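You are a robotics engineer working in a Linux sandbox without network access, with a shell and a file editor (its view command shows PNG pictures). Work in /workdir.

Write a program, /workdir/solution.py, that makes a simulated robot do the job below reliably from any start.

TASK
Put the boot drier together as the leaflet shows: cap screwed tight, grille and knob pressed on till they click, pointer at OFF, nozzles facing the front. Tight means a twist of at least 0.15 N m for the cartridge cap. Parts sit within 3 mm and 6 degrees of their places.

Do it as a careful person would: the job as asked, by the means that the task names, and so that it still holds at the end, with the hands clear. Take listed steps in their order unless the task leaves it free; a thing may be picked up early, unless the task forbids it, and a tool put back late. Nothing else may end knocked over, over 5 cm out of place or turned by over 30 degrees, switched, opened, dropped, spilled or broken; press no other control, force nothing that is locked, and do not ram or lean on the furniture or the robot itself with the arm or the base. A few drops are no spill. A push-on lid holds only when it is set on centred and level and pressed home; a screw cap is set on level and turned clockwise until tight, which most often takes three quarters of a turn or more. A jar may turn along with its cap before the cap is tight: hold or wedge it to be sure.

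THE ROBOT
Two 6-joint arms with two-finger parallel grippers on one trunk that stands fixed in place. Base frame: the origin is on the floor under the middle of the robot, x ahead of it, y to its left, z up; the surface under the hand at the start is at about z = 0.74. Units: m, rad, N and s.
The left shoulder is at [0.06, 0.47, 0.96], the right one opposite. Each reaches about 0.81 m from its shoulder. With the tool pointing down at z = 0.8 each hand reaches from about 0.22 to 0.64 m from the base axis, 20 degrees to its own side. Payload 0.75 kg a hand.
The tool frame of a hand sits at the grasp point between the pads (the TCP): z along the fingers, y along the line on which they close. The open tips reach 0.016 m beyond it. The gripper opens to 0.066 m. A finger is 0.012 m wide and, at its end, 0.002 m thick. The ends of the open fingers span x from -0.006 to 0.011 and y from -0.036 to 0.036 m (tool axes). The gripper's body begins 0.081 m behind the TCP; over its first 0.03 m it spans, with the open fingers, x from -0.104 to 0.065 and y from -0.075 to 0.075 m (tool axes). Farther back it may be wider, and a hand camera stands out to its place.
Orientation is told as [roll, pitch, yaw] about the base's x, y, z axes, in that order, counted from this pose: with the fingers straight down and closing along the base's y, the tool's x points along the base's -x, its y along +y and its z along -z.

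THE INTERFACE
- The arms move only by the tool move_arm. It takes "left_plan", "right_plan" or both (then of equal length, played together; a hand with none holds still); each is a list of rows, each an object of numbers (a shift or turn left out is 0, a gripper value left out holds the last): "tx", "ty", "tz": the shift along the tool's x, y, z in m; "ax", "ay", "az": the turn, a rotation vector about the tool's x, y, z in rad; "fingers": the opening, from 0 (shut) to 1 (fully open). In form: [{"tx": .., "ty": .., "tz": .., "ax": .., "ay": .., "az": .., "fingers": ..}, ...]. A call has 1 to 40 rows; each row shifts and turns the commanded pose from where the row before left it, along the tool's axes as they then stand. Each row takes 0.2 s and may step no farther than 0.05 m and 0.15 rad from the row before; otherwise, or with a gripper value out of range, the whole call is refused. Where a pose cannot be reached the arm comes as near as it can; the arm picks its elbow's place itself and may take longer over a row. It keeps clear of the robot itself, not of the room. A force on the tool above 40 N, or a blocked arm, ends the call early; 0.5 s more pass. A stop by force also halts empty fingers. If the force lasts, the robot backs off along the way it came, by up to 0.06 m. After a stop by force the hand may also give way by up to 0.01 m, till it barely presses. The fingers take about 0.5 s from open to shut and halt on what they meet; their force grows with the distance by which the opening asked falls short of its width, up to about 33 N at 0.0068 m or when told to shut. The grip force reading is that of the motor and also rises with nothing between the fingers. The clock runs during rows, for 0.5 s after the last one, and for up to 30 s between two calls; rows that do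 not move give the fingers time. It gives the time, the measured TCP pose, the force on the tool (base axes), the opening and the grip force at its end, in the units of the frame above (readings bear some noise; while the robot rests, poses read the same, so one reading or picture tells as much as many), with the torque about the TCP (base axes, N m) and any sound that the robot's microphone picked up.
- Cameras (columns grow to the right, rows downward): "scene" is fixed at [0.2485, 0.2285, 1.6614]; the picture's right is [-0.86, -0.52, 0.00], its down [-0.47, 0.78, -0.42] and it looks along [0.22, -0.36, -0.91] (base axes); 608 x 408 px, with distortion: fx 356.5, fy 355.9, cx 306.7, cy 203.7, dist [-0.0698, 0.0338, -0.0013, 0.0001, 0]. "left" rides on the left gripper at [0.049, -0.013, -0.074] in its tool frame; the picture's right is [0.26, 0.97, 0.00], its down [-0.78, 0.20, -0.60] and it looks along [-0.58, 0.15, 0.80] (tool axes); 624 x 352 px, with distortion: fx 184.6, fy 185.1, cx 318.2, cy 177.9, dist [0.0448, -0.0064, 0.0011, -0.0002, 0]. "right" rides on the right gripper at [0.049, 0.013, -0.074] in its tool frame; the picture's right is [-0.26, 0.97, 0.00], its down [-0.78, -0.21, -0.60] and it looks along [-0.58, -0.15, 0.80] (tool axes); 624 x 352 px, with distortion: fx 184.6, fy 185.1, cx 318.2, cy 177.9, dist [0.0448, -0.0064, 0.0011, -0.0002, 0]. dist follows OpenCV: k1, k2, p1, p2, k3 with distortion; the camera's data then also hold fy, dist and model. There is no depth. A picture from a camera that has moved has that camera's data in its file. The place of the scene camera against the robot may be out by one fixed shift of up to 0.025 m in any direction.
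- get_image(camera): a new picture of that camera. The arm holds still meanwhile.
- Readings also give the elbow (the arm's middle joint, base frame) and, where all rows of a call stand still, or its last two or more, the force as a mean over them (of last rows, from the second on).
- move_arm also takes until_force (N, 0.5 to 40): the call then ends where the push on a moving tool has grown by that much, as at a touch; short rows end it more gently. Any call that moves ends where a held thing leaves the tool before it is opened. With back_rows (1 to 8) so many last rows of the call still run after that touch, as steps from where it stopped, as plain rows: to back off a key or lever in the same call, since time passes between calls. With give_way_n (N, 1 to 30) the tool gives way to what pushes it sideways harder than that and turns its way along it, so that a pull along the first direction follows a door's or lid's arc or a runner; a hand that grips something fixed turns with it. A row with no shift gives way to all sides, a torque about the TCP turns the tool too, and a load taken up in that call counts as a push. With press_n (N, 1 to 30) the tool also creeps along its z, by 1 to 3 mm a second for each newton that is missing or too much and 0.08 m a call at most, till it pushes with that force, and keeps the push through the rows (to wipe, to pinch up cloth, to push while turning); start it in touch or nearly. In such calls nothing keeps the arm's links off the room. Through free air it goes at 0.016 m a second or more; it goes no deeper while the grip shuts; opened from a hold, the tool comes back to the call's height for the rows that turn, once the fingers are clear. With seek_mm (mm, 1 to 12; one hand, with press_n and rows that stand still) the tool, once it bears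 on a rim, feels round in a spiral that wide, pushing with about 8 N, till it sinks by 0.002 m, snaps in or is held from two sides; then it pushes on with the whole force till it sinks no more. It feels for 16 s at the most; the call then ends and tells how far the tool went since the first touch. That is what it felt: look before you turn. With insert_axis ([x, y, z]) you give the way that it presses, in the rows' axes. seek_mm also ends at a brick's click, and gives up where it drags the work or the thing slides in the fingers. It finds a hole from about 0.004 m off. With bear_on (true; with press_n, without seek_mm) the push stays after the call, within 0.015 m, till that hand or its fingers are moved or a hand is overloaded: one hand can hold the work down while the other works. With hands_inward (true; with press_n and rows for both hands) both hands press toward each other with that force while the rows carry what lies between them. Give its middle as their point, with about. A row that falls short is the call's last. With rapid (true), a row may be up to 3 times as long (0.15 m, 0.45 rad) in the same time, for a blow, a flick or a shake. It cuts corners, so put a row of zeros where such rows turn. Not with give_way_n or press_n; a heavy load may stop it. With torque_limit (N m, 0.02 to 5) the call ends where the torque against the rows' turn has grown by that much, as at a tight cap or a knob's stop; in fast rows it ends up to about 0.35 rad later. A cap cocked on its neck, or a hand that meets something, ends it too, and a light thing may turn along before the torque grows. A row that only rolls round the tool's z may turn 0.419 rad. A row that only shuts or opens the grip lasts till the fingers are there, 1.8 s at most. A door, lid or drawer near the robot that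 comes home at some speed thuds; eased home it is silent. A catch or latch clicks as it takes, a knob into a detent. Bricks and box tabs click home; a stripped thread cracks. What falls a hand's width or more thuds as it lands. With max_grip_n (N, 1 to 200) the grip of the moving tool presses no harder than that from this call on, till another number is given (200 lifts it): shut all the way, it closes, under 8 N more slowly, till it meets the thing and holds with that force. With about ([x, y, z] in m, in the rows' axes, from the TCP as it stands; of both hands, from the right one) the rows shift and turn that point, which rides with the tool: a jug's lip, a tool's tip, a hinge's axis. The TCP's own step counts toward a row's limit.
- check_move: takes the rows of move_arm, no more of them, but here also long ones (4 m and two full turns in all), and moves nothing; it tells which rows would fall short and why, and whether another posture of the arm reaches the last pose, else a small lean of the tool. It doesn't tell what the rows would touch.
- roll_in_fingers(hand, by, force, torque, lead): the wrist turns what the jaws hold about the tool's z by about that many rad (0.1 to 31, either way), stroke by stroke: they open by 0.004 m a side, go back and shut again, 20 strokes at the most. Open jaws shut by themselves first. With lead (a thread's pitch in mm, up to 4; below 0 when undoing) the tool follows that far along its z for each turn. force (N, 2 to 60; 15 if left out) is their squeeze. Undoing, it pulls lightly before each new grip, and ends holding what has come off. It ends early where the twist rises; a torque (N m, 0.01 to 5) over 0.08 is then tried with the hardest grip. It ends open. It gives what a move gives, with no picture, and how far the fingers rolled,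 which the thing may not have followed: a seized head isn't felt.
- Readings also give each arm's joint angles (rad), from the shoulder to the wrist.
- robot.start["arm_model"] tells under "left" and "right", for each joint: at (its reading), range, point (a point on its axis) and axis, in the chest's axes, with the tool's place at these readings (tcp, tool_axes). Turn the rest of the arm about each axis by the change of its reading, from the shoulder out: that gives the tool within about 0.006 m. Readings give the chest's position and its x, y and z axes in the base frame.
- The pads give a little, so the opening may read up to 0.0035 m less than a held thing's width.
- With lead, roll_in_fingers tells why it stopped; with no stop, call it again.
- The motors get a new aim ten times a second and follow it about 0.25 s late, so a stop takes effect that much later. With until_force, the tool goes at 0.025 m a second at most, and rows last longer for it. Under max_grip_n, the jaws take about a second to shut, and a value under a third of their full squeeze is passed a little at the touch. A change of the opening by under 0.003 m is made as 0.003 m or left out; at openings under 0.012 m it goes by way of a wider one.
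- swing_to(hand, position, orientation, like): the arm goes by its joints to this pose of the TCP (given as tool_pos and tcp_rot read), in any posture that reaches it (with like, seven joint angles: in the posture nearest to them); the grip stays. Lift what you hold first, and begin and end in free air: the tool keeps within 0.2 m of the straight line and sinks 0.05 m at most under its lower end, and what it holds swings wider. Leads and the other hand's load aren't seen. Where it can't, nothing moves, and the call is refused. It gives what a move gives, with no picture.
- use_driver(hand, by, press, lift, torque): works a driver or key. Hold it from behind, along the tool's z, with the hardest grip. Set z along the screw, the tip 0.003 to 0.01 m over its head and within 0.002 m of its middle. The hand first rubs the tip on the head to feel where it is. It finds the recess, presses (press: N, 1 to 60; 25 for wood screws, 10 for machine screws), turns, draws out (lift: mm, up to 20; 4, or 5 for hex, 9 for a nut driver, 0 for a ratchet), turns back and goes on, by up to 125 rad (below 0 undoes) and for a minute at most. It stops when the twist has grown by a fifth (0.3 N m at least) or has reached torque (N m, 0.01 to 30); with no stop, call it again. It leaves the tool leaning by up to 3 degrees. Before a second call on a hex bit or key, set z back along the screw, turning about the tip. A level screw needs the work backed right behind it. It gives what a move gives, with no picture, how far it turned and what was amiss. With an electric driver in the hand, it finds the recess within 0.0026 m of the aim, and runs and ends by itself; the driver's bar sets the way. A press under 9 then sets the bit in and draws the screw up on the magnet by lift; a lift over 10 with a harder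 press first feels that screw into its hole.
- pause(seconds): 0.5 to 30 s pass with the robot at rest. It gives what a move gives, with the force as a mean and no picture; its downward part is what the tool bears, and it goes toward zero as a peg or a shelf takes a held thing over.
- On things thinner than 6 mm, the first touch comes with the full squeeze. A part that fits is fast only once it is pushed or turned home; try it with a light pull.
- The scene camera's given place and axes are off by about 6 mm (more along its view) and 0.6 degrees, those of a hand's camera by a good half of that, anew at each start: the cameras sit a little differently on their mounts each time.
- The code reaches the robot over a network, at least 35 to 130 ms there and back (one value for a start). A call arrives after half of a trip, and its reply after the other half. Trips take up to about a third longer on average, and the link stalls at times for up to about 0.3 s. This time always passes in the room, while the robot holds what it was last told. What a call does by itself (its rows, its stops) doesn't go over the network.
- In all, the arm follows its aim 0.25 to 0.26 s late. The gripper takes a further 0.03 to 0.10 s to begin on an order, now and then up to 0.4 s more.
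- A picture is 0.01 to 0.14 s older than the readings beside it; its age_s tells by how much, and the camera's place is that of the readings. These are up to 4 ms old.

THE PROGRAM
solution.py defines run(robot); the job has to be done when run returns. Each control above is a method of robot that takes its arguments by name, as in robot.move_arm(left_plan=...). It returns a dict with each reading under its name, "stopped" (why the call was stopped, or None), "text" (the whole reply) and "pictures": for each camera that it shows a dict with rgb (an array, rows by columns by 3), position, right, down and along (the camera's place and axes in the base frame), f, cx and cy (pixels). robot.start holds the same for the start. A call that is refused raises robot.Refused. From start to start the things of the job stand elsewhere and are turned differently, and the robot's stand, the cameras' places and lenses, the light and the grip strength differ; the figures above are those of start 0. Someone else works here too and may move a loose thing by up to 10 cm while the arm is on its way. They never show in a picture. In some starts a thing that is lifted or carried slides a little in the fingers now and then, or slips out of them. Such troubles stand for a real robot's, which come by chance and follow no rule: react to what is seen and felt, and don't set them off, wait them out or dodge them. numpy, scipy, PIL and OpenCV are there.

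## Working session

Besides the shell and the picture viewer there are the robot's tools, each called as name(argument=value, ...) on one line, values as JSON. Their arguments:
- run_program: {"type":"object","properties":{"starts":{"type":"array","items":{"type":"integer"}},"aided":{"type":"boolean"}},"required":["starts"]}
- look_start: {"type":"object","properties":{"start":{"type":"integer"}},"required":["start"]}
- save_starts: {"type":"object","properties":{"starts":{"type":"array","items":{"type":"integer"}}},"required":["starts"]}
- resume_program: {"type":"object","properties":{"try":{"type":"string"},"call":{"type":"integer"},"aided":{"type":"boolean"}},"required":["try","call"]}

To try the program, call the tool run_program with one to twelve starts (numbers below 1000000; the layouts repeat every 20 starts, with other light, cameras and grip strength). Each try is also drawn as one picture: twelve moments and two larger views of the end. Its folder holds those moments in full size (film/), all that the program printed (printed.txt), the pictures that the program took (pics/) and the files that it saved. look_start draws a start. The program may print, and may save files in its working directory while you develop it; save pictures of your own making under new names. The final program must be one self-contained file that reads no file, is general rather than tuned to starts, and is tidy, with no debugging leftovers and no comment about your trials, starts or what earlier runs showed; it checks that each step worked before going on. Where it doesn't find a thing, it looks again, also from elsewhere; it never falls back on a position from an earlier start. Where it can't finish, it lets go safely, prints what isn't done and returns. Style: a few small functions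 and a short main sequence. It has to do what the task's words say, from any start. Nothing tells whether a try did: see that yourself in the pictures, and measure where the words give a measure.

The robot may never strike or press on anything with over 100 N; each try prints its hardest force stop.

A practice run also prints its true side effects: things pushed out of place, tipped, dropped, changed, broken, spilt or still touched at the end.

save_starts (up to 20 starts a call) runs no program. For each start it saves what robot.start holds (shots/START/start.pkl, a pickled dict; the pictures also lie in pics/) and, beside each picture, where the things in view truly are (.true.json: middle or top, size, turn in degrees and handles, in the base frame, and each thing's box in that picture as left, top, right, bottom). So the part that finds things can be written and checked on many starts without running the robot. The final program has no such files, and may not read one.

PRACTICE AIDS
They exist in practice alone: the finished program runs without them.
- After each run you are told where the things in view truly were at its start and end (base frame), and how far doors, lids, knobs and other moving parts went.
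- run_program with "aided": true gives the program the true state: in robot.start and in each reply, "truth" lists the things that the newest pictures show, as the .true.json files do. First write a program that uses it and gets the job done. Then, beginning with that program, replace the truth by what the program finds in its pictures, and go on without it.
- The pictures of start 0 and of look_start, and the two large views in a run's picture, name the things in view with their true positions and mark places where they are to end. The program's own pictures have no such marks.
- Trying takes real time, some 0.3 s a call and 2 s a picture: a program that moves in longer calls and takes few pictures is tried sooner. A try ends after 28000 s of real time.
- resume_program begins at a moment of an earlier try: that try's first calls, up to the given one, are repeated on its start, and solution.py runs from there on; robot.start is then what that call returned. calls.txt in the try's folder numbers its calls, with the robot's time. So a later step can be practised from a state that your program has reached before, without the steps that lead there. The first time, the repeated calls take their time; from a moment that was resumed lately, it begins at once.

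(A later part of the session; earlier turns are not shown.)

run_program(starts=[300,301,302,303,304,305,306,307,308,309])

```text
start 300: the program ran to its end; ended at 862 s after 441 calls; force stops 0; side effects: none; picture: runs/042_start300/film.png
truly, at the start (base frame, m): boot drier base middle [0.446, -0.02, 0.775], turned -89.0 degrees; pleated air filter middle [0.321, 0.188, 0.75], turned -82.0 degrees; scent cartridge middle [0.594, 0.187, 0.765], turned -43.0 degrees; drip catcher middle [0.43, -0.224, 0.749], turned -165.0 degrees; air duct middle [0.399, 0.251, 0.819], turned -130.0 degrees; shoe nozzle middle [0.507, 0.172, 0.774], turned -148.0 degrees; air duct middle [0.556, -0.335, 0.819], turned -178.0 degrees; shoe nozzle middle [0.519, -0.211, 0.774], turned -92.0 degrees; duct brace middle [0.587, -0.105, 0.747], turned -94.0 degrees; filter grille middle [0.418, 0.17, 0.747], turned -90.0 degrees; cartridge cap middle [0.578, 0.133, 0.753], turned -90.0 degrees; timer knob middle [0.338, -0.263, 0.75], turned -142.0 degrees; green lace strap middle [0.345, 0.337, 0.757], turned -90.0 degrees; white lace strap middle [0.385, 0.337, 0.757], turned -90.0 degrees; suede brush middle [0.418, -0.415, 0.749], turned -90.0 degrees; red lace strap middle [0.425, 0.337, 0.757], turned -90.0 degrees
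truly, at the end (base frame, m): boot drier base middle [0.447, -0.02, 0.775], turned -89.0 degrees; pleated air filter middle [0.487, -0.02, 0.799], turned 91.0 degrees; drip catcher middle [0.406, -0.022, 0.802], turned -89.0 degrees; air duct middle [0.486, 0.06, 0.853], turned 91.0 degrees; shoe nozzle middle [0.484, 0.061, 0.947], turned -89.0 degrees; air duct middle [0.489, -0.099, 0.853], turned 91.0 degrees; shoe nozzle middle [0.486, -0.1, 0.947], turned -89.0 degrees; duct brace middle [0.487, -0.019, 0.906], turned -89.0 degrees; filter grille middle [0.487, -0.02, 0.808], turned 90.0 degrees; cartridge cap middle [0.405, 0.076, 0.814], turned 20.0 degrees; timer knob middle [0.404, -0.118, 0.811], turned -90.0 degrees; tongue of the washed left trainer middle [0.462, 0.452, 0.828], turned to -0.0 degrees (shut 0.0, open 50.0); red polish tin middle [0.335, -0.415, 0.748], turned -90.0 degrees; green lace strap middle [0.345, 0.337, 0.757], turned -90.0 degrees; white lace strap middle [0.385, 0.337, 0.757], turned -90.0 degrees; brown box left front ear middle [0.36, -0.517, 0.741], turned to -0.0 degrees (shut 90.0, open 0.0)
truly, parts that move: tongue of the washed left trainer turns from 0 (shut) to 50 (open) degrees: -0 at the start, -0 to -0 on the way, -0 at the end; brown box left side turns from 90 (shut) to 0 (open) degrees: 0 at the start, 0 to 0 on the way, 0 at the end; brown box left front ear turns from 90 (shut) to 0 (open) degrees: -0 at the start, -0 to -0 on the way, -0 at the end; brown box left back ear turns from 90 (shut) to 0 (open) degrees: 0 at the start, 0 to 0 on the way, 0 at the end; brown box left lid wing turns from 90 (shut) to 0 (open) degrees: 0 at the start, 0 to 0 on the way, 0 at the end
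The boot drier is put together.

start 301: the program ran to its end; ended at 833 s after 414 calls; force stops 0; side effects: none; picture: runs/042_start301/film.png
truly, at the start (base frame, m): boot drier base middle [0.37, 0.054, 0.775], turned -89.0 degrees; pleated air filter middle [0.234, 0.344, 0.75], turned 92.0 degrees; drip catcher middle [0.331, -0.175, 0.749], turned 108.0 degrees; air duct middle [0.337, 0.347, 0.819], turned -177.0 degrees; shoe nozzle middle [0.394, 0.246, 0.774], turned 135.0 degrees; air duct middle [0.508, -0.201, 0.819], turned -139.0 degrees; shoe nozzle middle [0.414, -0.163, 0.774], turned -84.0 degrees; duct brace middle [0.237, 0.164, 0.747], turned -87.0 degrees; filter grille middle [0.309, 0.254, 0.747], turned -76.0 degrees; cartridge cap middle [0.446, 0.335, 0.753], turned 159.0 degrees; timer knob middle [0.219, -0.152, 0.75], turned -174.0 degrees; suede brush middle [0.318, -0.315, 0.749], turned -90.0 degrees; spare laces middle [0.395, -0.315, 0.748], turned -90.0 degrees; leaflet middle [0.59, 0.089, 0.88], turned -85.0 degrees; red polish tin middle [0.235, -0.315, 0.748], turned -90.0 degrees; suede eraser middle [0.472, -0.315, 0.748], turned -90.0 degrees
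truly, at the end (base frame, m): boot drier base middle [0.37, 0.055, 0.775], turned -89.0 degrees; pleated air filter middle [0.409, 0.056, 0.799], turned -89.0 degrees; drip catcher middle [0.33, 0.055, 0.802], turned -89.0 degrees; air duct middle [0.409, 0.135, 0.853], turned 91.0 degrees; shoe nozzle middle [0.406, 0.135, 0.947], turned -89.0 degrees; air duct middle [0.412, -0.025, 0.853], turned -89.0 degrees; shoe nozzle middle [0.41, -0.025, 0.947], turned -89.0 degrees; duct brace middle [0.411, 0.054, 0.906], turned 91.0 degrees; filter grille middle [0.41, 0.055, 0.808], turned 91.0 degrees; cartridge cap middle [0.328, 0.151, 0.814], turned -137.0 degrees; timer knob middle [0.327, -0.043, 0.811], turned -91.0 degrees; tongue of the washed left trainer middle [0.362, 0.552, 0.828], turned to -0.0 degrees (shut 0.0, open 50.0); green lace strap middle [0.245, 0.437, 0.757], turned -90.0 degrees; white lace strap middle [0.285, 0.437, 0.757], turned -90.0 degrees; red lace strap middle [0.325, 0.437, 0.757], turned -90.0 degrees; brown box left front ear middle [0.26, -0.417, 0.741], turned to -0.0 degrees (shut 90.0, open 0.0)
truly, parts that move: tongue of the washed left trainer turns from 0 (shut) to 50 (open) degrees: -0 at the start, -0 to -0 on the way, -0 at the end; brown box left front ear turns from 90 (shut) to 0 (open) degrees: -0 at the start, -0 to -0 on the way, -0 at the end; brown box left side turns from 90 (shut) to 0 (open) degrees: 0 at the start, 0 to 0 on the way, 0 at the end; brown box wall top turns from 90 (shut) to 0 (open) degrees: -0 at the start, -0 to -0 on the way, -0 at the end; brown box left back ear turns from 90 (shut) to 0 (open) degrees: 0 at the start, 0 to 0 on the way, 0 at the end; brown box left lid wing turns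 from 90 (shut) to 0 (open) degrees: 0 at the start, 0 to 0 on the way, 0 at the end
The boot drier is put together.

start 302: the program ran to its end; ended at 878 s after 427 calls; force stops 0; side effects: none; picture: runs/042_start302/film.png
truly, at the start (base frame, m): boot drier base middle [0.362, -0.017, 0.775], turned -90.0 degrees; pleated air filter middle [0.501, 0.029, 0.75], turned -121.0 degrees; scent cartridge middle [0.489, 0.247, 0.765], turned 166.0 degrees; drip catcher middle [0.318, -0.225, 0.749], turned -92.0 degrees; air duct middle [0.509, 0.148, 0.819], turned -87.0 degrees; shoe nozzle middle [0.428, 0.176, 0.774], turned -116.0 degrees; air duct middle [0.478, -0.326, 0.819], turned 53.0 degrees; shoe nozzle middle [0.394, -0.248, 0.774], turned -75.0 degrees; duct brace middle [0.235, 0.035, 0.747], turned -93.0 degrees; filter grille middle [0.325, 0.205, 0.747], turned -99.0 degrees; cartridge cap middle [0.4, 0.243, 0.753], turned -90.0 degrees; timer knob middle [0.203, -0.23, 0.75], turned 74.0 degrees; leaflet middle [0.634, -0.035, 0.88], turned -90.0 degrees; blue lace strap middle [0.365, 0.337, 0.757], turned -90.0 degrees; red lace strap middle [0.325, 0.337, 0.757], turned -90.0 degrees; yellow lace strap middle [0.405, 0.337, 0.757], turned -90.0 degrees
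truly, at the end (base frame, m): boot drier base middle [0.361, -0.018, 0.775], turned -90.0 degrees; pleated air filter middle [0.401, -0.019, 0.799], turned -90.0 degrees; drip catcher middle [0.321, -0.017, 0.802], turned -90.0 degrees; air duct middle [0.401, 0.061, 0.853], turned -90.0 degrees; shoe nozzle middle [0.398, 0.061, 0.947], turned -90.0 degrees; air duct middle [0.401, -0.098, 0.853], turned 90.0 degrees; shoe nozzle middle [0.399, -0.098, 0.947], turned -91.0 degrees; duct brace middle [0.401, -0.018, 0.906], turned -90.0 degrees; filter grille middle [0.401, -0.018, 0.808], turned 90.0 degrees; cartridge cap middle [0.322, 0.079, 0.814], turned -87.0 degrees; timer knob middle [0.316, -0.115, 0.811], turned -91.0 degrees; tongue of the washed left trainer middle [0.362, 0.452, 0.828], turned to -0.0 degrees (shut 0.0, open 50.0); green lace strap middle [0.245, 0.337, 0.757], turned -90.0 degrees; white lace strap middle [0.285, 0.337, 0.757], turned -90.0 degrees; red polish tin middle [0.235, -0.415, 0.748], turned -90.0 degrees; washed left trainer middle [0.36, 0.454, 0.801], turned 90.0 degrees
truly, parts that move: tongue of the washed left trainer turns from 0 (shut) to 50 (open) degrees: -0 at the start, -0 to -0 on the way, -0 at the end; brown box left front ear turns from 90 (shut) to 0 (open) degrees: -0 at the start, -0 to -0 on the way, -0 at the end; brown box left back ear turns from 90 (shut) to 0 (open) degrees: 0 at the start, 0 to 0 on the way, 0 at the end
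Trying again: the filter is no longer where it was
Trying again: the drip catcher is not in the fingers
The boot drier is put together.

start 303: the program ran to its end; ended at 782 s after 398 calls; force stops 1, the hardest at 40 N; side effects: none; picture: runs/042_start303/film.png
truly, at the start (base frame, m): boot drier base middle [0.428, 0.002, 0.775], turned -90.0 degrees; pleated air filter middle [0.259, 0.228, 0.75], turned -76.0 degrees; scent cartridge middle [0.258, 0.311, 0.765], turned 112.0 degrees; drip catcher middle [0.367, -0.223, 0.749], turned -84.0 degrees; air duct middle [0.561, 0.059, 0.819], turned 94.0 degrees; shoe nozzle middle [0.513, 0.197, 0.774], turned -104.0 degrees; air duct middle [0.553, -0.045, 0.819], turned 15.0 degrees; shoe nozzle middle [0.448, -0.201, 0.774], turned 70.0 degrees; duct brace middle [0.293, 0.028, 0.747], turned -96.0 degrees; filter grille middle [0.357, 0.196, 0.747], turned -103.0 degrees; cartridge cap middle [0.393, 0.279, 0.753], turned -100.0 degrees; timer knob middle [0.267, -0.201, 0.75], turned -153.0 degrees; suede brush middle [0.368, -0.365, 0.749], turned -90.0 degrees; red polish tin middle [0.285, -0.365, 0.748], turned -90.0 degrees; spare laces middle [0.445, -0.365, 0.748], turned -90.0 degrees; suede eraser middle [0.522, -0.365, 0.748], turned -90.0 degrees
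truly, at the end (base frame, m): boot drier base middle [0.427, 0.002, 0.775], turned -90.0 degrees; pleated air filter middle [0.468, 0.001, 0.799], turned 90.0 degrees; drip catcher middle [0.388, 0.003, 0.802], turned -90.0 degrees; air duct middle [0.468, 0.082, 0.853], turned 90.0 degrees; shoe nozzle middle [0.465, 0.083, 0.947], turned -90.0 degrees; air duct middle [0.468, -0.078, 0.853], turned 90.0 degrees; shoe nozzle middle [0.465, -0.077, 0.947], turned -90.0 degrees; duct brace middle [0.468, 0.003, 0.906], turned -90.0 degrees; filter grille middle [0.467, 0.002, 0.808], turned 89.0 degrees; cartridge cap middle [0.388, 0.099, 0.814], turned -106.0 degrees; timer knob middle [0.383, -0.095, 0.811], turned -92.0 degrees; tongue of the washed left trainer middle [0.412, 0.502, 0.828], turned to -0.0 degrees (shut 0.0, open 50.0); green lace strap middle [0.295, 0.387, 0.757], turned -90.0 degrees; white lace strap middle [0.335, 0.387, 0.757], turned -90.0 degrees; red lace strap middle [0.375, 0.387, 0.757], turned -90.0 degrees; red polish tin middle [0.285, -0.365, 0.748], turned -90.0 degrees
truly, parts that move: tongue of the washed left trainer turns from 0 (shut) to 50 (open) degrees: -0 at the start, -0 to -0 on the way, -0 at the end; brown box left side turns from 90 (shut) to 0 (open) degrees: 0 at the start, 0 to 0 on the way, 0 at the end; brown box left back ear turns from 90 (shut) to 0 (open) degrees: 0 at the start, 0 to 0 on the way, 0 at the end; brown box left lid wing turns from 90 (shut) to 0 (open) degrees: 0 at the start, 0 to 0 on the way, 0 at the end; brown box left front ear turns from 90 (shut) to 0 (open) degrees: -0 at the start, -0 to -0 on the way, -0 at the end
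Trying again: the air duct is not in the fingers
The boot drier is put together.

start 304: the program ran to its end; ended at 731 s after 366 calls; force stops 0; side effects: none; picture: runs/042_start304/film.png
truly, at the start (base frame, m): boot drier base middle [0.415, 0.015, 0.775], turned -90.0 degrees; pleated air filter middle [0.552, 0.066, 0.75], turned 164.0 degrees; scent cartridge middle [0.289, 0.215, 0.765], turned -141.0 degrees; drip catcher middle [0.37, -0.237, 0.749], turned -71.0 degrees; air duct middle [0.55, 0.242, 0.819], turned -83.0 degrees; shoe nozzle middle [0.473, 0.215, 0.774], turned 166.0 degrees; air duct middle [0.518, -0.25, 0.819], turned 171.0 degrees; shoe nozzle middle [0.525, -0.167, 0.774], turned 148.0 degrees; duct brace middle [0.264, 0.034, 0.747], turned -86.0 degrees; filter grille middle [0.37, 0.253, 0.747], turned -100.0 degrees; cartridge cap middle [0.458, 0.295, 0.753], turned -92.0 degrees; timer knob middle [0.269, -0.192, 0.75], turned -173.0 degrees; suede brush middle [0.368, -0.365, 0.749], turned -90.0 degrees; spare laces middle [0.445, -0.365, 0.748], turned -90.0 degrees; red polish tin middle [0.285, -0.365, 0.748], turned -90.0 degrees; suede eraser middle [0.522, -0.365, 0.748], turned -90.0 degrees
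truly, at the end (base frame, m): boot drier base middle [0.416, 0.015, 0.775], turned -90.0 degrees; pleated air filter middle [0.455, 0.014, 0.799], turned 90.0 degrees; drip catcher middle [0.376, 0.014, 0.802], turned 90.0 degrees; air duct middle [0.456, 0.094, 0.853], turned -90.0 degrees; shoe nozzle middle [0.453, 0.094, 0.947], turned -90.0 degrees; air duct middle [0.456, -0.066, 0.853], turned -90.0 degrees; shoe nozzle middle [0.453, -0.065, 0.947], turned -90.0 degrees; duct brace middle [0.457, 0.014, 0.906], turned 90.0 degrees; filter grille middle [0.456, 0.015, 0.808], turned 90.0 degrees; cartridge cap middle [0.376, 0.112, 0.814], turned 105.0 degrees; timer knob middle [0.372, -0.082, 0.811], turned -90.0 degrees; tongue of the washed left trainer middle [0.412, 0.502, 0.828], turned to -0.0 degrees (shut 0.0, open 50.0); green lace strap middle [0.295, 0.387, 0.757], turned -90.0 degrees; white lace strap middle [0.335, 0.387, 0.757], turned -90.0 degrees; red polish tin middle [0.285, -0.365, 0.748], turned -90.0 degrees; red lace strap middle [0.375, 0.387, 0.757], turned -90.0 degrees
truly, parts that move: tongue of the washed left trainer turns from 0 (shut) to 50 (open) degrees: -0 at the start, -0 to -0 on the way, -0 at the end; brown box left front ear turns from 90 (shut) to 0 (open) degrees: -0 at the start, -0 to -0 on the way, -0 at the end; brown box left back ear turns from 90 (shut) to 0 (open) degrees: 0 at the start, 0 to 0 on the way, 0 at the end; brown box inner wall turns from 90 (shut) to 0 (open) degrees: 0 at the start, 0 to 0 on the way, 0 at the end; brown box wall top turns from 90 (shut) to 0 (open) degrees: -0 at the start, -0 to -0 on the way, -0 at the end
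Trying again: the shoe nozzle is no longer where it was
The boot drier is put together.

start 305: the program ran to its end; ended at 693 s after 363 calls; force stops 0; side effects: none; picture: runs/042_start305/film.png
truly, at the start (base frame, m): boot drier base middle [0.412, -0.001, 0.775], turned -87.0 degrees; pleated air filter middle [0.295, 0.224, 0.75], turned -82.0 degrees; scent cartridge middle [0.228, 0.195, 0.765], turned 17.0 degrees; drip catcher middle [0.364, -0.233, 0.749], turned -90.0 degrees; air duct middle [0.557, -0.121, 0.819], turned -175.0 degrees; shoe nozzle middle [0.45, 0.216, 0.774], turned -85.0 degrees; air duct middle [0.547, 0.106, 0.819], turned 97.0 degrees; shoe nozzle middle [0.443, -0.196, 0.774], turned -67.0 degrees; duct brace middle [0.277, 0.041, 0.747], turned -94.0 degrees; filter grille middle [0.375, 0.231, 0.747], turned -83.0 degrees; cartridge cap middle [0.465, 0.29, 0.753], turned -81.0 degrees; timer knob middle [0.292, -0.21, 0.75], turned -157.0 degrees; red polish tin middle [0.285, -0.365, 0.748], turned -90.0 degrees; green lace strap middle [0.295, 0.387, 0.757], turned -90.0 degrees; white lace strap middle [0.335, 0.387, 0.757], turned -90.0 degrees; suede brush middle [0.368, -0.365, 0.749], turned -90.0 degrees
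truly, at the end (base frame, m): boot drier base middle [0.412, -0.001, 0.775], turned -87.0 degrees; pleated air filter middle [0.452, 0.001, 0.799], turned 93.0 degrees; drip catcher middle [0.372, -0.003, 0.802], turned -87.0 degrees; air duct middle [0.457, -0.079, 0.853], turned -87.0 degrees; shoe nozzle middle [0.446, 0.081, 0.947], turned -87.0 degrees; air duct middle [0.448, 0.08, 0.853], turned 93.0 degrees; shoe nozzle middle [0.454, -0.08, 0.947], turned -87.0 degrees; duct brace middle [0.453, 0.001, 0.906], turned 93.0 degrees; filter grille middle [0.452, 0.001, 0.808], turned -88.0 degrees; cartridge cap middle [0.367, 0.094, 0.814], turned -78.0 degrees; timer knob middle [0.373, -0.1, 0.811], turned -89.0 degrees; tongue of the washed left trainer middle [0.411, 0.502, 0.828], turned to -0.0 degrees (shut 0.0, open 50.0); green lace strap middle [0.295, 0.387, 0.757], turned -90.0 degrees; white lace strap middle [0.335, 0.387, 0.757], turned -90.0 degrees; red polish tin middle [0.285, -0.365, 0.748], turned -90.0 degrees; red lace strap middle [0.375, 0.387, 0.757], turned -90.0 degrees
truly, parts that move: tongue of the washed left trainer turns from 0 (shut) to 50 (open) degrees: -0 at the start, -0 to -0 on the way, -0 at the end; brown box left front ear turns from 90 (shut) to 0 (open) degrees: -0 at the start, -0 to -0 on the way, -0 at the end
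The boot drier is put together.

start 306: the program ran to its end; ended at 748 s after 381 calls; force stops 0; side effects: none; picture: runs/042_start306/film.png
truly, at the start (base frame, m): boot drier base middle [0.368, 0.021, 0.775], turned -88.0 degrees; pleated air filter middle [0.214, 0.171, 0.75], turned -77.0 degrees; scent cartridge middle [0.504, 0.062, 0.765], turned 41.0 degrees; drip catcher middle [0.339, -0.225, 0.749], turned -89.0 degrees; air duct middle [0.303, 0.299, 0.819], turned 75.0 degrees; shoe nozzle middle [0.466, 0.21, 0.774], turned 174.0 degrees; air duct middle [0.507, -0.099, 0.819], turned 77.0 degrees; shoe nozzle middle [0.425, -0.199, 0.774], turned 53.0 degrees; duct brace middle [0.214, -0.007, 0.747], turned -95.0 degrees; filter grille middle [0.325, 0.211, 0.747], turned -175.0 degrees; cartridge cap middle [0.379, 0.289, 0.753], turned 11.0 degrees; timer knob middle [0.264, -0.157, 0.75], turned 84.0 degrees; leaflet middle [0.634, 0.015, 0.88], turned -90.0 degrees; yellow lace strap middle [0.405, 0.387, 0.757], turned -90.0 degrees; blue lace strap middle [0.365, 0.387, 0.757], turned -90.0 degrees; red lace strap middle [0.325, 0.387, 0.757], turned -90.0 degrees
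truly, at the end (base frame, m): boot drier base middle [0.367, 0.023, 0.775], turned -88.0 degrees; pleated air filter middle [0.407, 0.024, 0.799], turned 92.0 degrees; drip catcher middle [0.327, 0.021, 0.802], turned -87.0 degrees; air duct middle [0.404, 0.103, 0.853], turned -88.0 degrees; shoe nozzle middle [0.401, 0.103, 0.947], turned -88.0 degrees; air duct middle [0.411, -0.056, 0.853], turned 92.0 degrees; shoe nozzle middle [0.408, -0.057, 0.947], turned -88.0 degrees; duct brace middle [0.408, 0.023, 0.906], turned 92.0 degrees; filter grille middle [0.407, 0.024, 0.808], turned -88.0 degrees; cartridge cap middle [0.323, 0.118, 0.814], turned 15.0 degrees; timer knob middle [0.327, -0.076, 0.811], turned -88.0 degrees; tongue of the washed left trainer middle [0.362, 0.502, 0.828], turned to -0.0 degrees (shut 0.0, open 50.0); green lace strap middle [0.245, 0.387, 0.757], turned -90.0 degrees; white lace strap middle [0.285, 0.387, 0.757], turned -90.0 degrees; red lace strap middle [0.325, 0.387, 0.757], turned -90.0 degrees; red polish tin middle [0.235, -0.365, 0.748], turned -90.0 degrees
truly, parts that move: tongue of the washed left trainer turns from 0 (shut) to 50 (open) degrees: -0 at the start, -0 to -0 on the way, -0 at the end; brown box left front ear turns from 90 (shut) to 0 (open) degrees: -0 at the start, -0 to -0 on the way, -0 at the end
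The boot drier is put together.

start 307: the program ran to its end; ended at 813 s after 412 calls; force stops 0; side effects: none; picture: runs/042_start307/film.png
truly, at the start (base frame, m): boot drier base middle [0.464, -0.068, 0.775], turned -91.0 degrees; pleated air filter middle [0.32, 0.122, 0.75], turned -87.0 degrees; scent cartridge middle [0.558, 0.134, 0.765], turned 87.0 degrees; drip catcher middle [0.408, -0.304, 0.749], turned -97.0 degrees; air duct middle [0.601, 0.04, 0.819], turned 72.0 degrees; shoe nozzle middle [0.497, 0.113, 0.774], turned -111.0 degrees; air duct middle [0.589, -0.344, 0.819], turned 115.0 degrees; shoe nozzle middle [0.497, -0.312, 0.774], turned -56.0 degrees; duct brace middle [0.313, -0.115, 0.747], turned -82.0 degrees; filter grille middle [0.405, 0.137, 0.747], turned -106.0 degrees; cartridge cap middle [0.487, 0.189, 0.753], turned -77.0 degrees; timer knob middle [0.324, -0.289, 0.75], turned -137.0 degrees; green lace strap middle [0.345, 0.287, 0.757], turned -90.0 degrees; white lace strap middle [0.385, 0.287, 0.757], turned -90.0 degrees; red lace strap middle [0.425, 0.287, 0.757], turned -90.0 degrees; red polish tin middle [0.335, -0.465, 0.748], turned -90.0 degrees
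truly, at the end (base frame, m): boot drier base middle [0.465, -0.069, 0.775], turned -91.0 degrees; pleated air filter middle [0.505, -0.069, 0.799], turned -91.0 degrees; drip catcher middle [0.424, -0.069, 0.802], turned -91.0 degrees; air duct middle [0.506, 0.011, 0.853], turned 89.0 degrees; shoe nozzle middle [0.503, 0.011, 0.947], turned -91.0 degrees; air duct middle [0.504, -0.149, 0.853], turned 89.0 degrees; shoe nozzle middle [0.501, -0.149, 0.947], turned -91.0 degrees; duct brace middle [0.504, -0.069, 0.906], turned 89.0 degrees; filter grille middle [0.505, -0.07, 0.808], turned -91.0 degrees; cartridge cap middle [0.426, 0.029, 0.814], turned -86.0 degrees; timer knob middle [0.419, -0.165, 0.811], turned -91.0 degrees; tongue of the washed left trainer middle [0.462, 0.402, 0.828], turned to -0.0 degrees (shut 0.0, open 50.0); red polish tin middle [0.335, -0.465, 0.748], turned -90.0 degrees; green lace strap middle [0.345, 0.287, 0.757], turned -90.0 degrees; white lace strap middle [0.385, 0.287, 0.757], turned -90.0 degrees; suede brush middle [0.418, -0.465, 0.749], turned -90.0 degrees
truly, parts that move: tongue of the washed left trainer turns from 0 (shut) to 50 (open) degrees: -0 at the start, -0 to -0 on the way, -0 at the end; brown box left front ear turns from 90 (shut) to 0 (open) degrees: -0 at the start, -0 to -0 on the way, -0 at the end; brown box left back ear turns from 90 (shut) to 0 (open) degrees: 0 at the start, 0 to 0 on the way, 0 at the end
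The boot drier is put together.

start 308: the program ran to its end; ended at 802 s after 404 calls; force stops 0; side effects: none; picture: runs/042_start308/film.png
truly, at the start (base frame, m): boot drier base middle [0.365, -0.035, 0.775], turned -90.0 degrees; pleated air filter middle [0.209, 0.204, 0.75], turned -101.0 degrees; scent cartridge middle [0.545, 0.235, 0.765], turned 107.0 degrees; drip catcher middle [0.322, -0.239, 0.749], turned 130.0 degrees; air duct middle [0.503, -0.08, 0.819], turned 164.0 degrees; shoe nozzle middle [0.466, 0.153, 0.774], turned 92.0 degrees; air duct middle [0.495, -0.206, 0.819], turned -166.0 degrees; shoe nozzle middle [0.421, -0.256, 0.774], turned -22.0 degrees; duct brace middle [0.206, -0.059, 0.747], turned -91.0 degrees; filter grille middle [0.325, 0.194, 0.747], turned -90.0 degrees; cartridge cap middle [0.409, 0.235, 0.753], turned -76.0 degrees; timer knob middle [0.203, -0.258, 0.75], turned -133.0 degrees; suede brush middle [0.318, -0.415, 0.749], turned -90.0 degrees; spare laces middle [0.395, -0.415, 0.748], turned -90.0 degrees; red polish tin middle [0.235, -0.415, 0.748], turned -90.0 degrees; suede eraser middle [0.472, -0.415, 0.748], turned -90.0 degrees
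truly, at the end (base frame, m): boot drier base middle [0.365, -0.034, 0.775], turned -90.0 degrees; pleated air filter middle [0.405, -0.035, 0.799], turned 90.0 degrees; drip catcher middle [0.325, -0.034, 0.802], turned 90.0 degrees; air duct middle [0.405, 0.046, 0.853], turned -90.0 degrees; shoe nozzle middle [0.403, 0.046, 0.947], turned -90.0 degrees; air duct middle [0.405, -0.114, 0.853], turned -90.0 degrees; shoe nozzle middle [0.403, -0.114, 0.947], turned -90.0 degrees; duct brace middle [0.406, -0.033, 0.906], turned 90.0 degrees; filter grille middle [0.405, -0.034, 0.808], turned 90.0 degrees; cartridge cap middle [0.325, 0.063, 0.814], turned -73.0 degrees; timer knob middle [0.321, -0.131, 0.811], turned -89.0 degrees; tongue of the washed left trainer middle [0.362, 0.452, 0.828], turned to -0.0 degrees (shut 0.0, open 50.0); green lace strap middle [0.245, 0.337, 0.757], turned -90.0 degrees; red polish tin middle [0.235, -0.415, 0.748], turned -90.0 degrees; white lace strap middle [0.285, 0.337, 0.757], turned -90.0 degrees; suede brush middle [0.318, -0.415, 0.749], turned -90.0 degrees
truly, parts that move: tongue of the washed left trainer turns from 0 (shut) to 50 (open) degrees: -0 at the start, -0 to -0 on the way, -0 at the end; brown box left front ear turns from 90 (shut) to 0 (open) degrees: -0 at the start, -0 to -0 on the way, -0 at the end
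Trying again: the knob doesn't sit right for pressing
The boot drier is put together.

start 309: the program ran to its end; ended at 773 s after 396 calls; force stops 0; side effects: none; picture: runs/042_start309/film.png
truly, at the start (base frame, m): boot drier base middle [0.462, 0.07, 0.775], turned -91.0 degrees; pleated air filter middle [0.336, 0.29, 0.75], turned -90.0 degrees; scent cartridge middle [0.588, 0.16, 0.765], turned -48.0 degrees; drip catcher middle [0.4, -0.22, 0.749], turned -16.0 degrees; air duct middle [0.596, 0.028, 0.819], turned 120.0 degrees; shoe nozzle middle [0.511, 0.272, 0.774], turned -130.0 degrees; air duct middle [0.562, -0.243, 0.819], turned -3.0 degrees; shoe nozzle middle [0.516, -0.115, 0.774], turned -51.0 degrees; duct brace middle [0.326, 0.04, 0.747], turned -84.0 degrees; filter grille middle [0.404, 0.279, 0.747], turned -96.0 degrees; cartridge cap middle [0.5, 0.343, 0.753], turned -90.0 degrees; timer knob middle [0.431, -0.127, 0.75], turned -43.0 degrees; red polish tin middle [0.335, -0.315, 0.748], turned -90.0 degrees; suede brush middle [0.418, -0.315, 0.749], turned -90.0 degrees; green lace strap middle [0.345, 0.437, 0.757], turned -90.0 degrees; white lace strap middle [0.385, 0.437, 0.757], turned -90.0 degrees
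truly, at the end (base frame, m): boot drier base middle [0.461, 0.072, 0.775], turned -91.0 degrees; pleated air filter middle [0.501, 0.072, 0.799], turned 89.0 degrees; drip catcher middle [0.422, 0.073, 0.802], turned 89.0 degrees; air duct middle [0.502, 0.151, 0.853], turned 89.0 degrees; shoe nozzle middle [0.5, 0.151, 0.947], turned -91.0 degrees; air duct middle [0.5, -0.009, 0.853], turned -90.0 degrees; shoe nozzle middle [0.497, -0.01, 0.947], turned -90.0 degrees; duct brace middle [0.501, 0.071, 0.906], turned -91.0 degrees; filter grille middle [0.501, 0.072, 0.808], turned 90.0 degrees; cartridge cap middle [0.422, 0.169, 0.814], turned -82.0 degrees; timer knob middle [0.416, -0.025, 0.811], turned -94.0 degrees; green lace strap middle [0.345, 0.437, 0.757], turned -90.0 degrees; tongue of the washed left trainer middle [0.462, 0.552, 0.828], turned to -0.0 degrees (shut 0.0, open 50.0); white lace strap middle [0.385, 0.437, 0.757], turned -90.0 degrees; brown box left front ear middle [0.36, -0.417, 0.741], turned to -0.0 degrees (shut 90.0, open 0.0); red polish tin middle [0.335, -0.315, 0.748], turned -90.0 degrees
truly, parts that move: tongue of the washed left trainer turns from 0 (shut) to 50 (open) degrees: -0 at the start, -0 to -0 on the way, -0 at the end; brown box left front ear turns from 90 (shut) to 0 (open) degrees: -0 at the start, -0 to -0 on the way, -0 at the end; brown box inner wall turns from 90 (shut) to 0 (open) degrees: 0 at the start, 0 to 0 on the way, 0 at the end; brown box wall top turns from 90 (shut) to 0 (open) degrees: -0 at the start, -0 to -0 on the way, -0 at the end; brown box left side turns from 90 (shut) to 0 (open) degrees: 0 at the start, 0 to 0 on the way, 0 at the end; brown box left back ear turns from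 90 (shut) to 0 (open) degrees: 0 at the start, 0 to 0 on the way, 0 at the end
The boot drier is put together.
```

View /workdir/runs/042_start302/film.png

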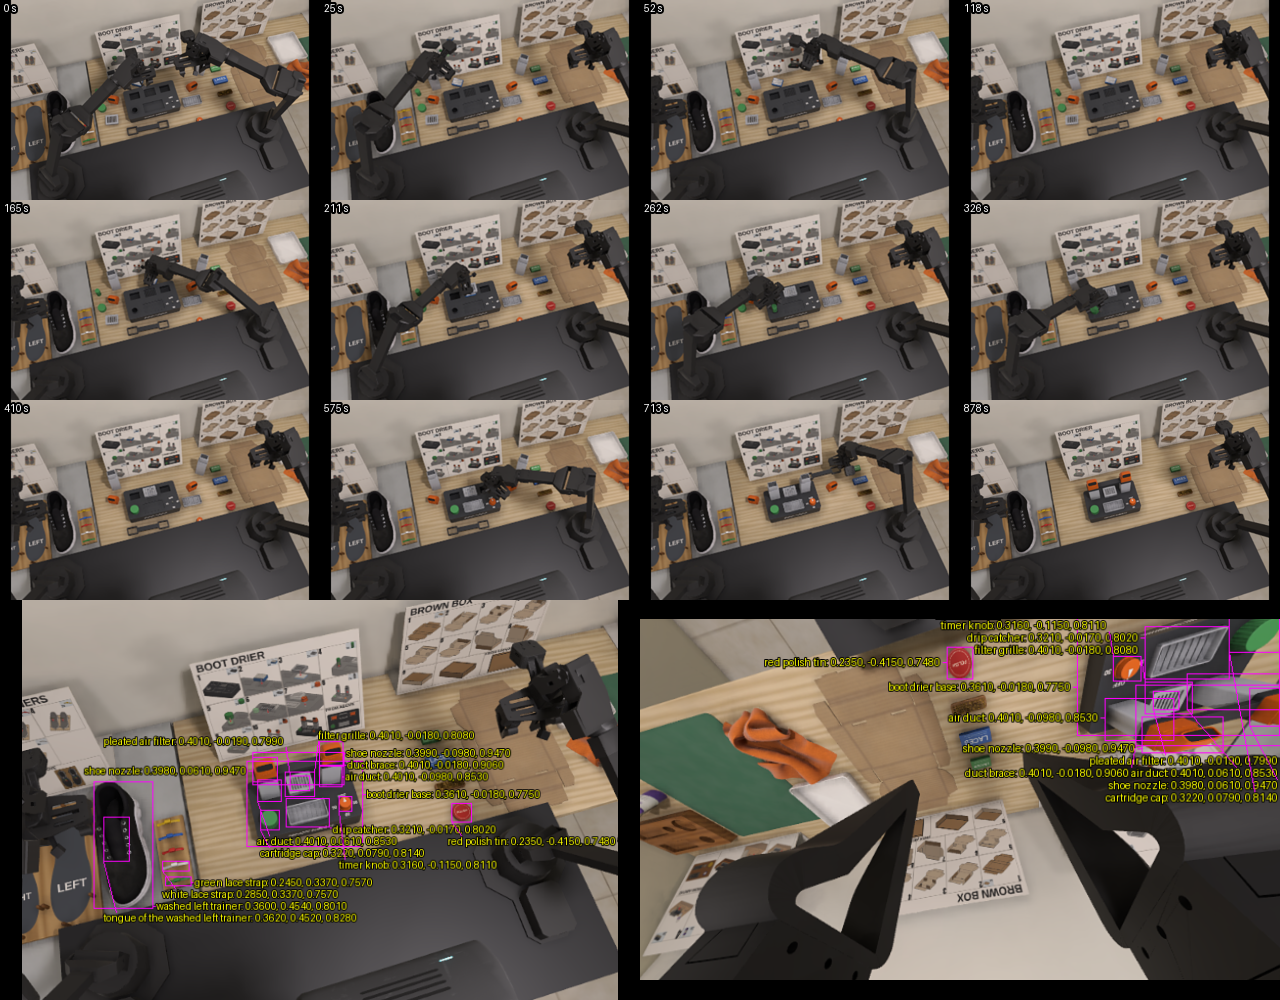

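View /workdir/runs/042_start303/film.png

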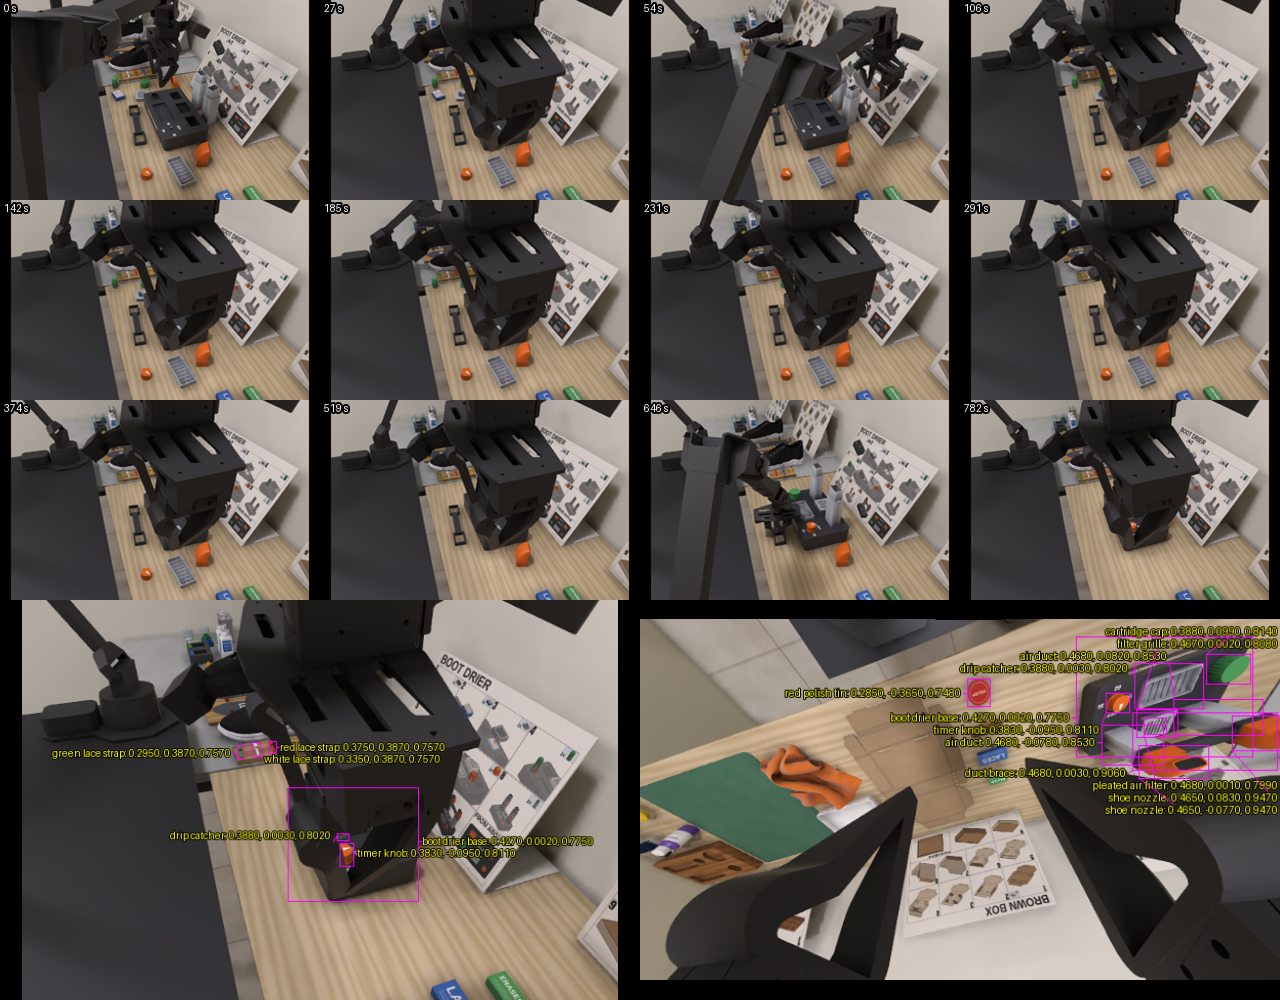

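```bash
cd /workdir && md5sum solution.py clean_v14.py runs/042_start303/solution.py; ls runs/042_start303 runs/042_start303/pics | head -12
```

```text
ce2727b6d590f4a6178736b45bb7f1d9  solution.py
ce2727b6d590f4a6178736b45bb7f1d9  clean_v14.py
ce2727b6d590f4a6178736b45bb7f1d9  runs/042_start303/solution.py
runs/042_start303:
calls.txt
film
film.png
pics
printed.txt
solution.py

runs/042_start303/pics:
000_left.json
000_left.png
000_right.json
```

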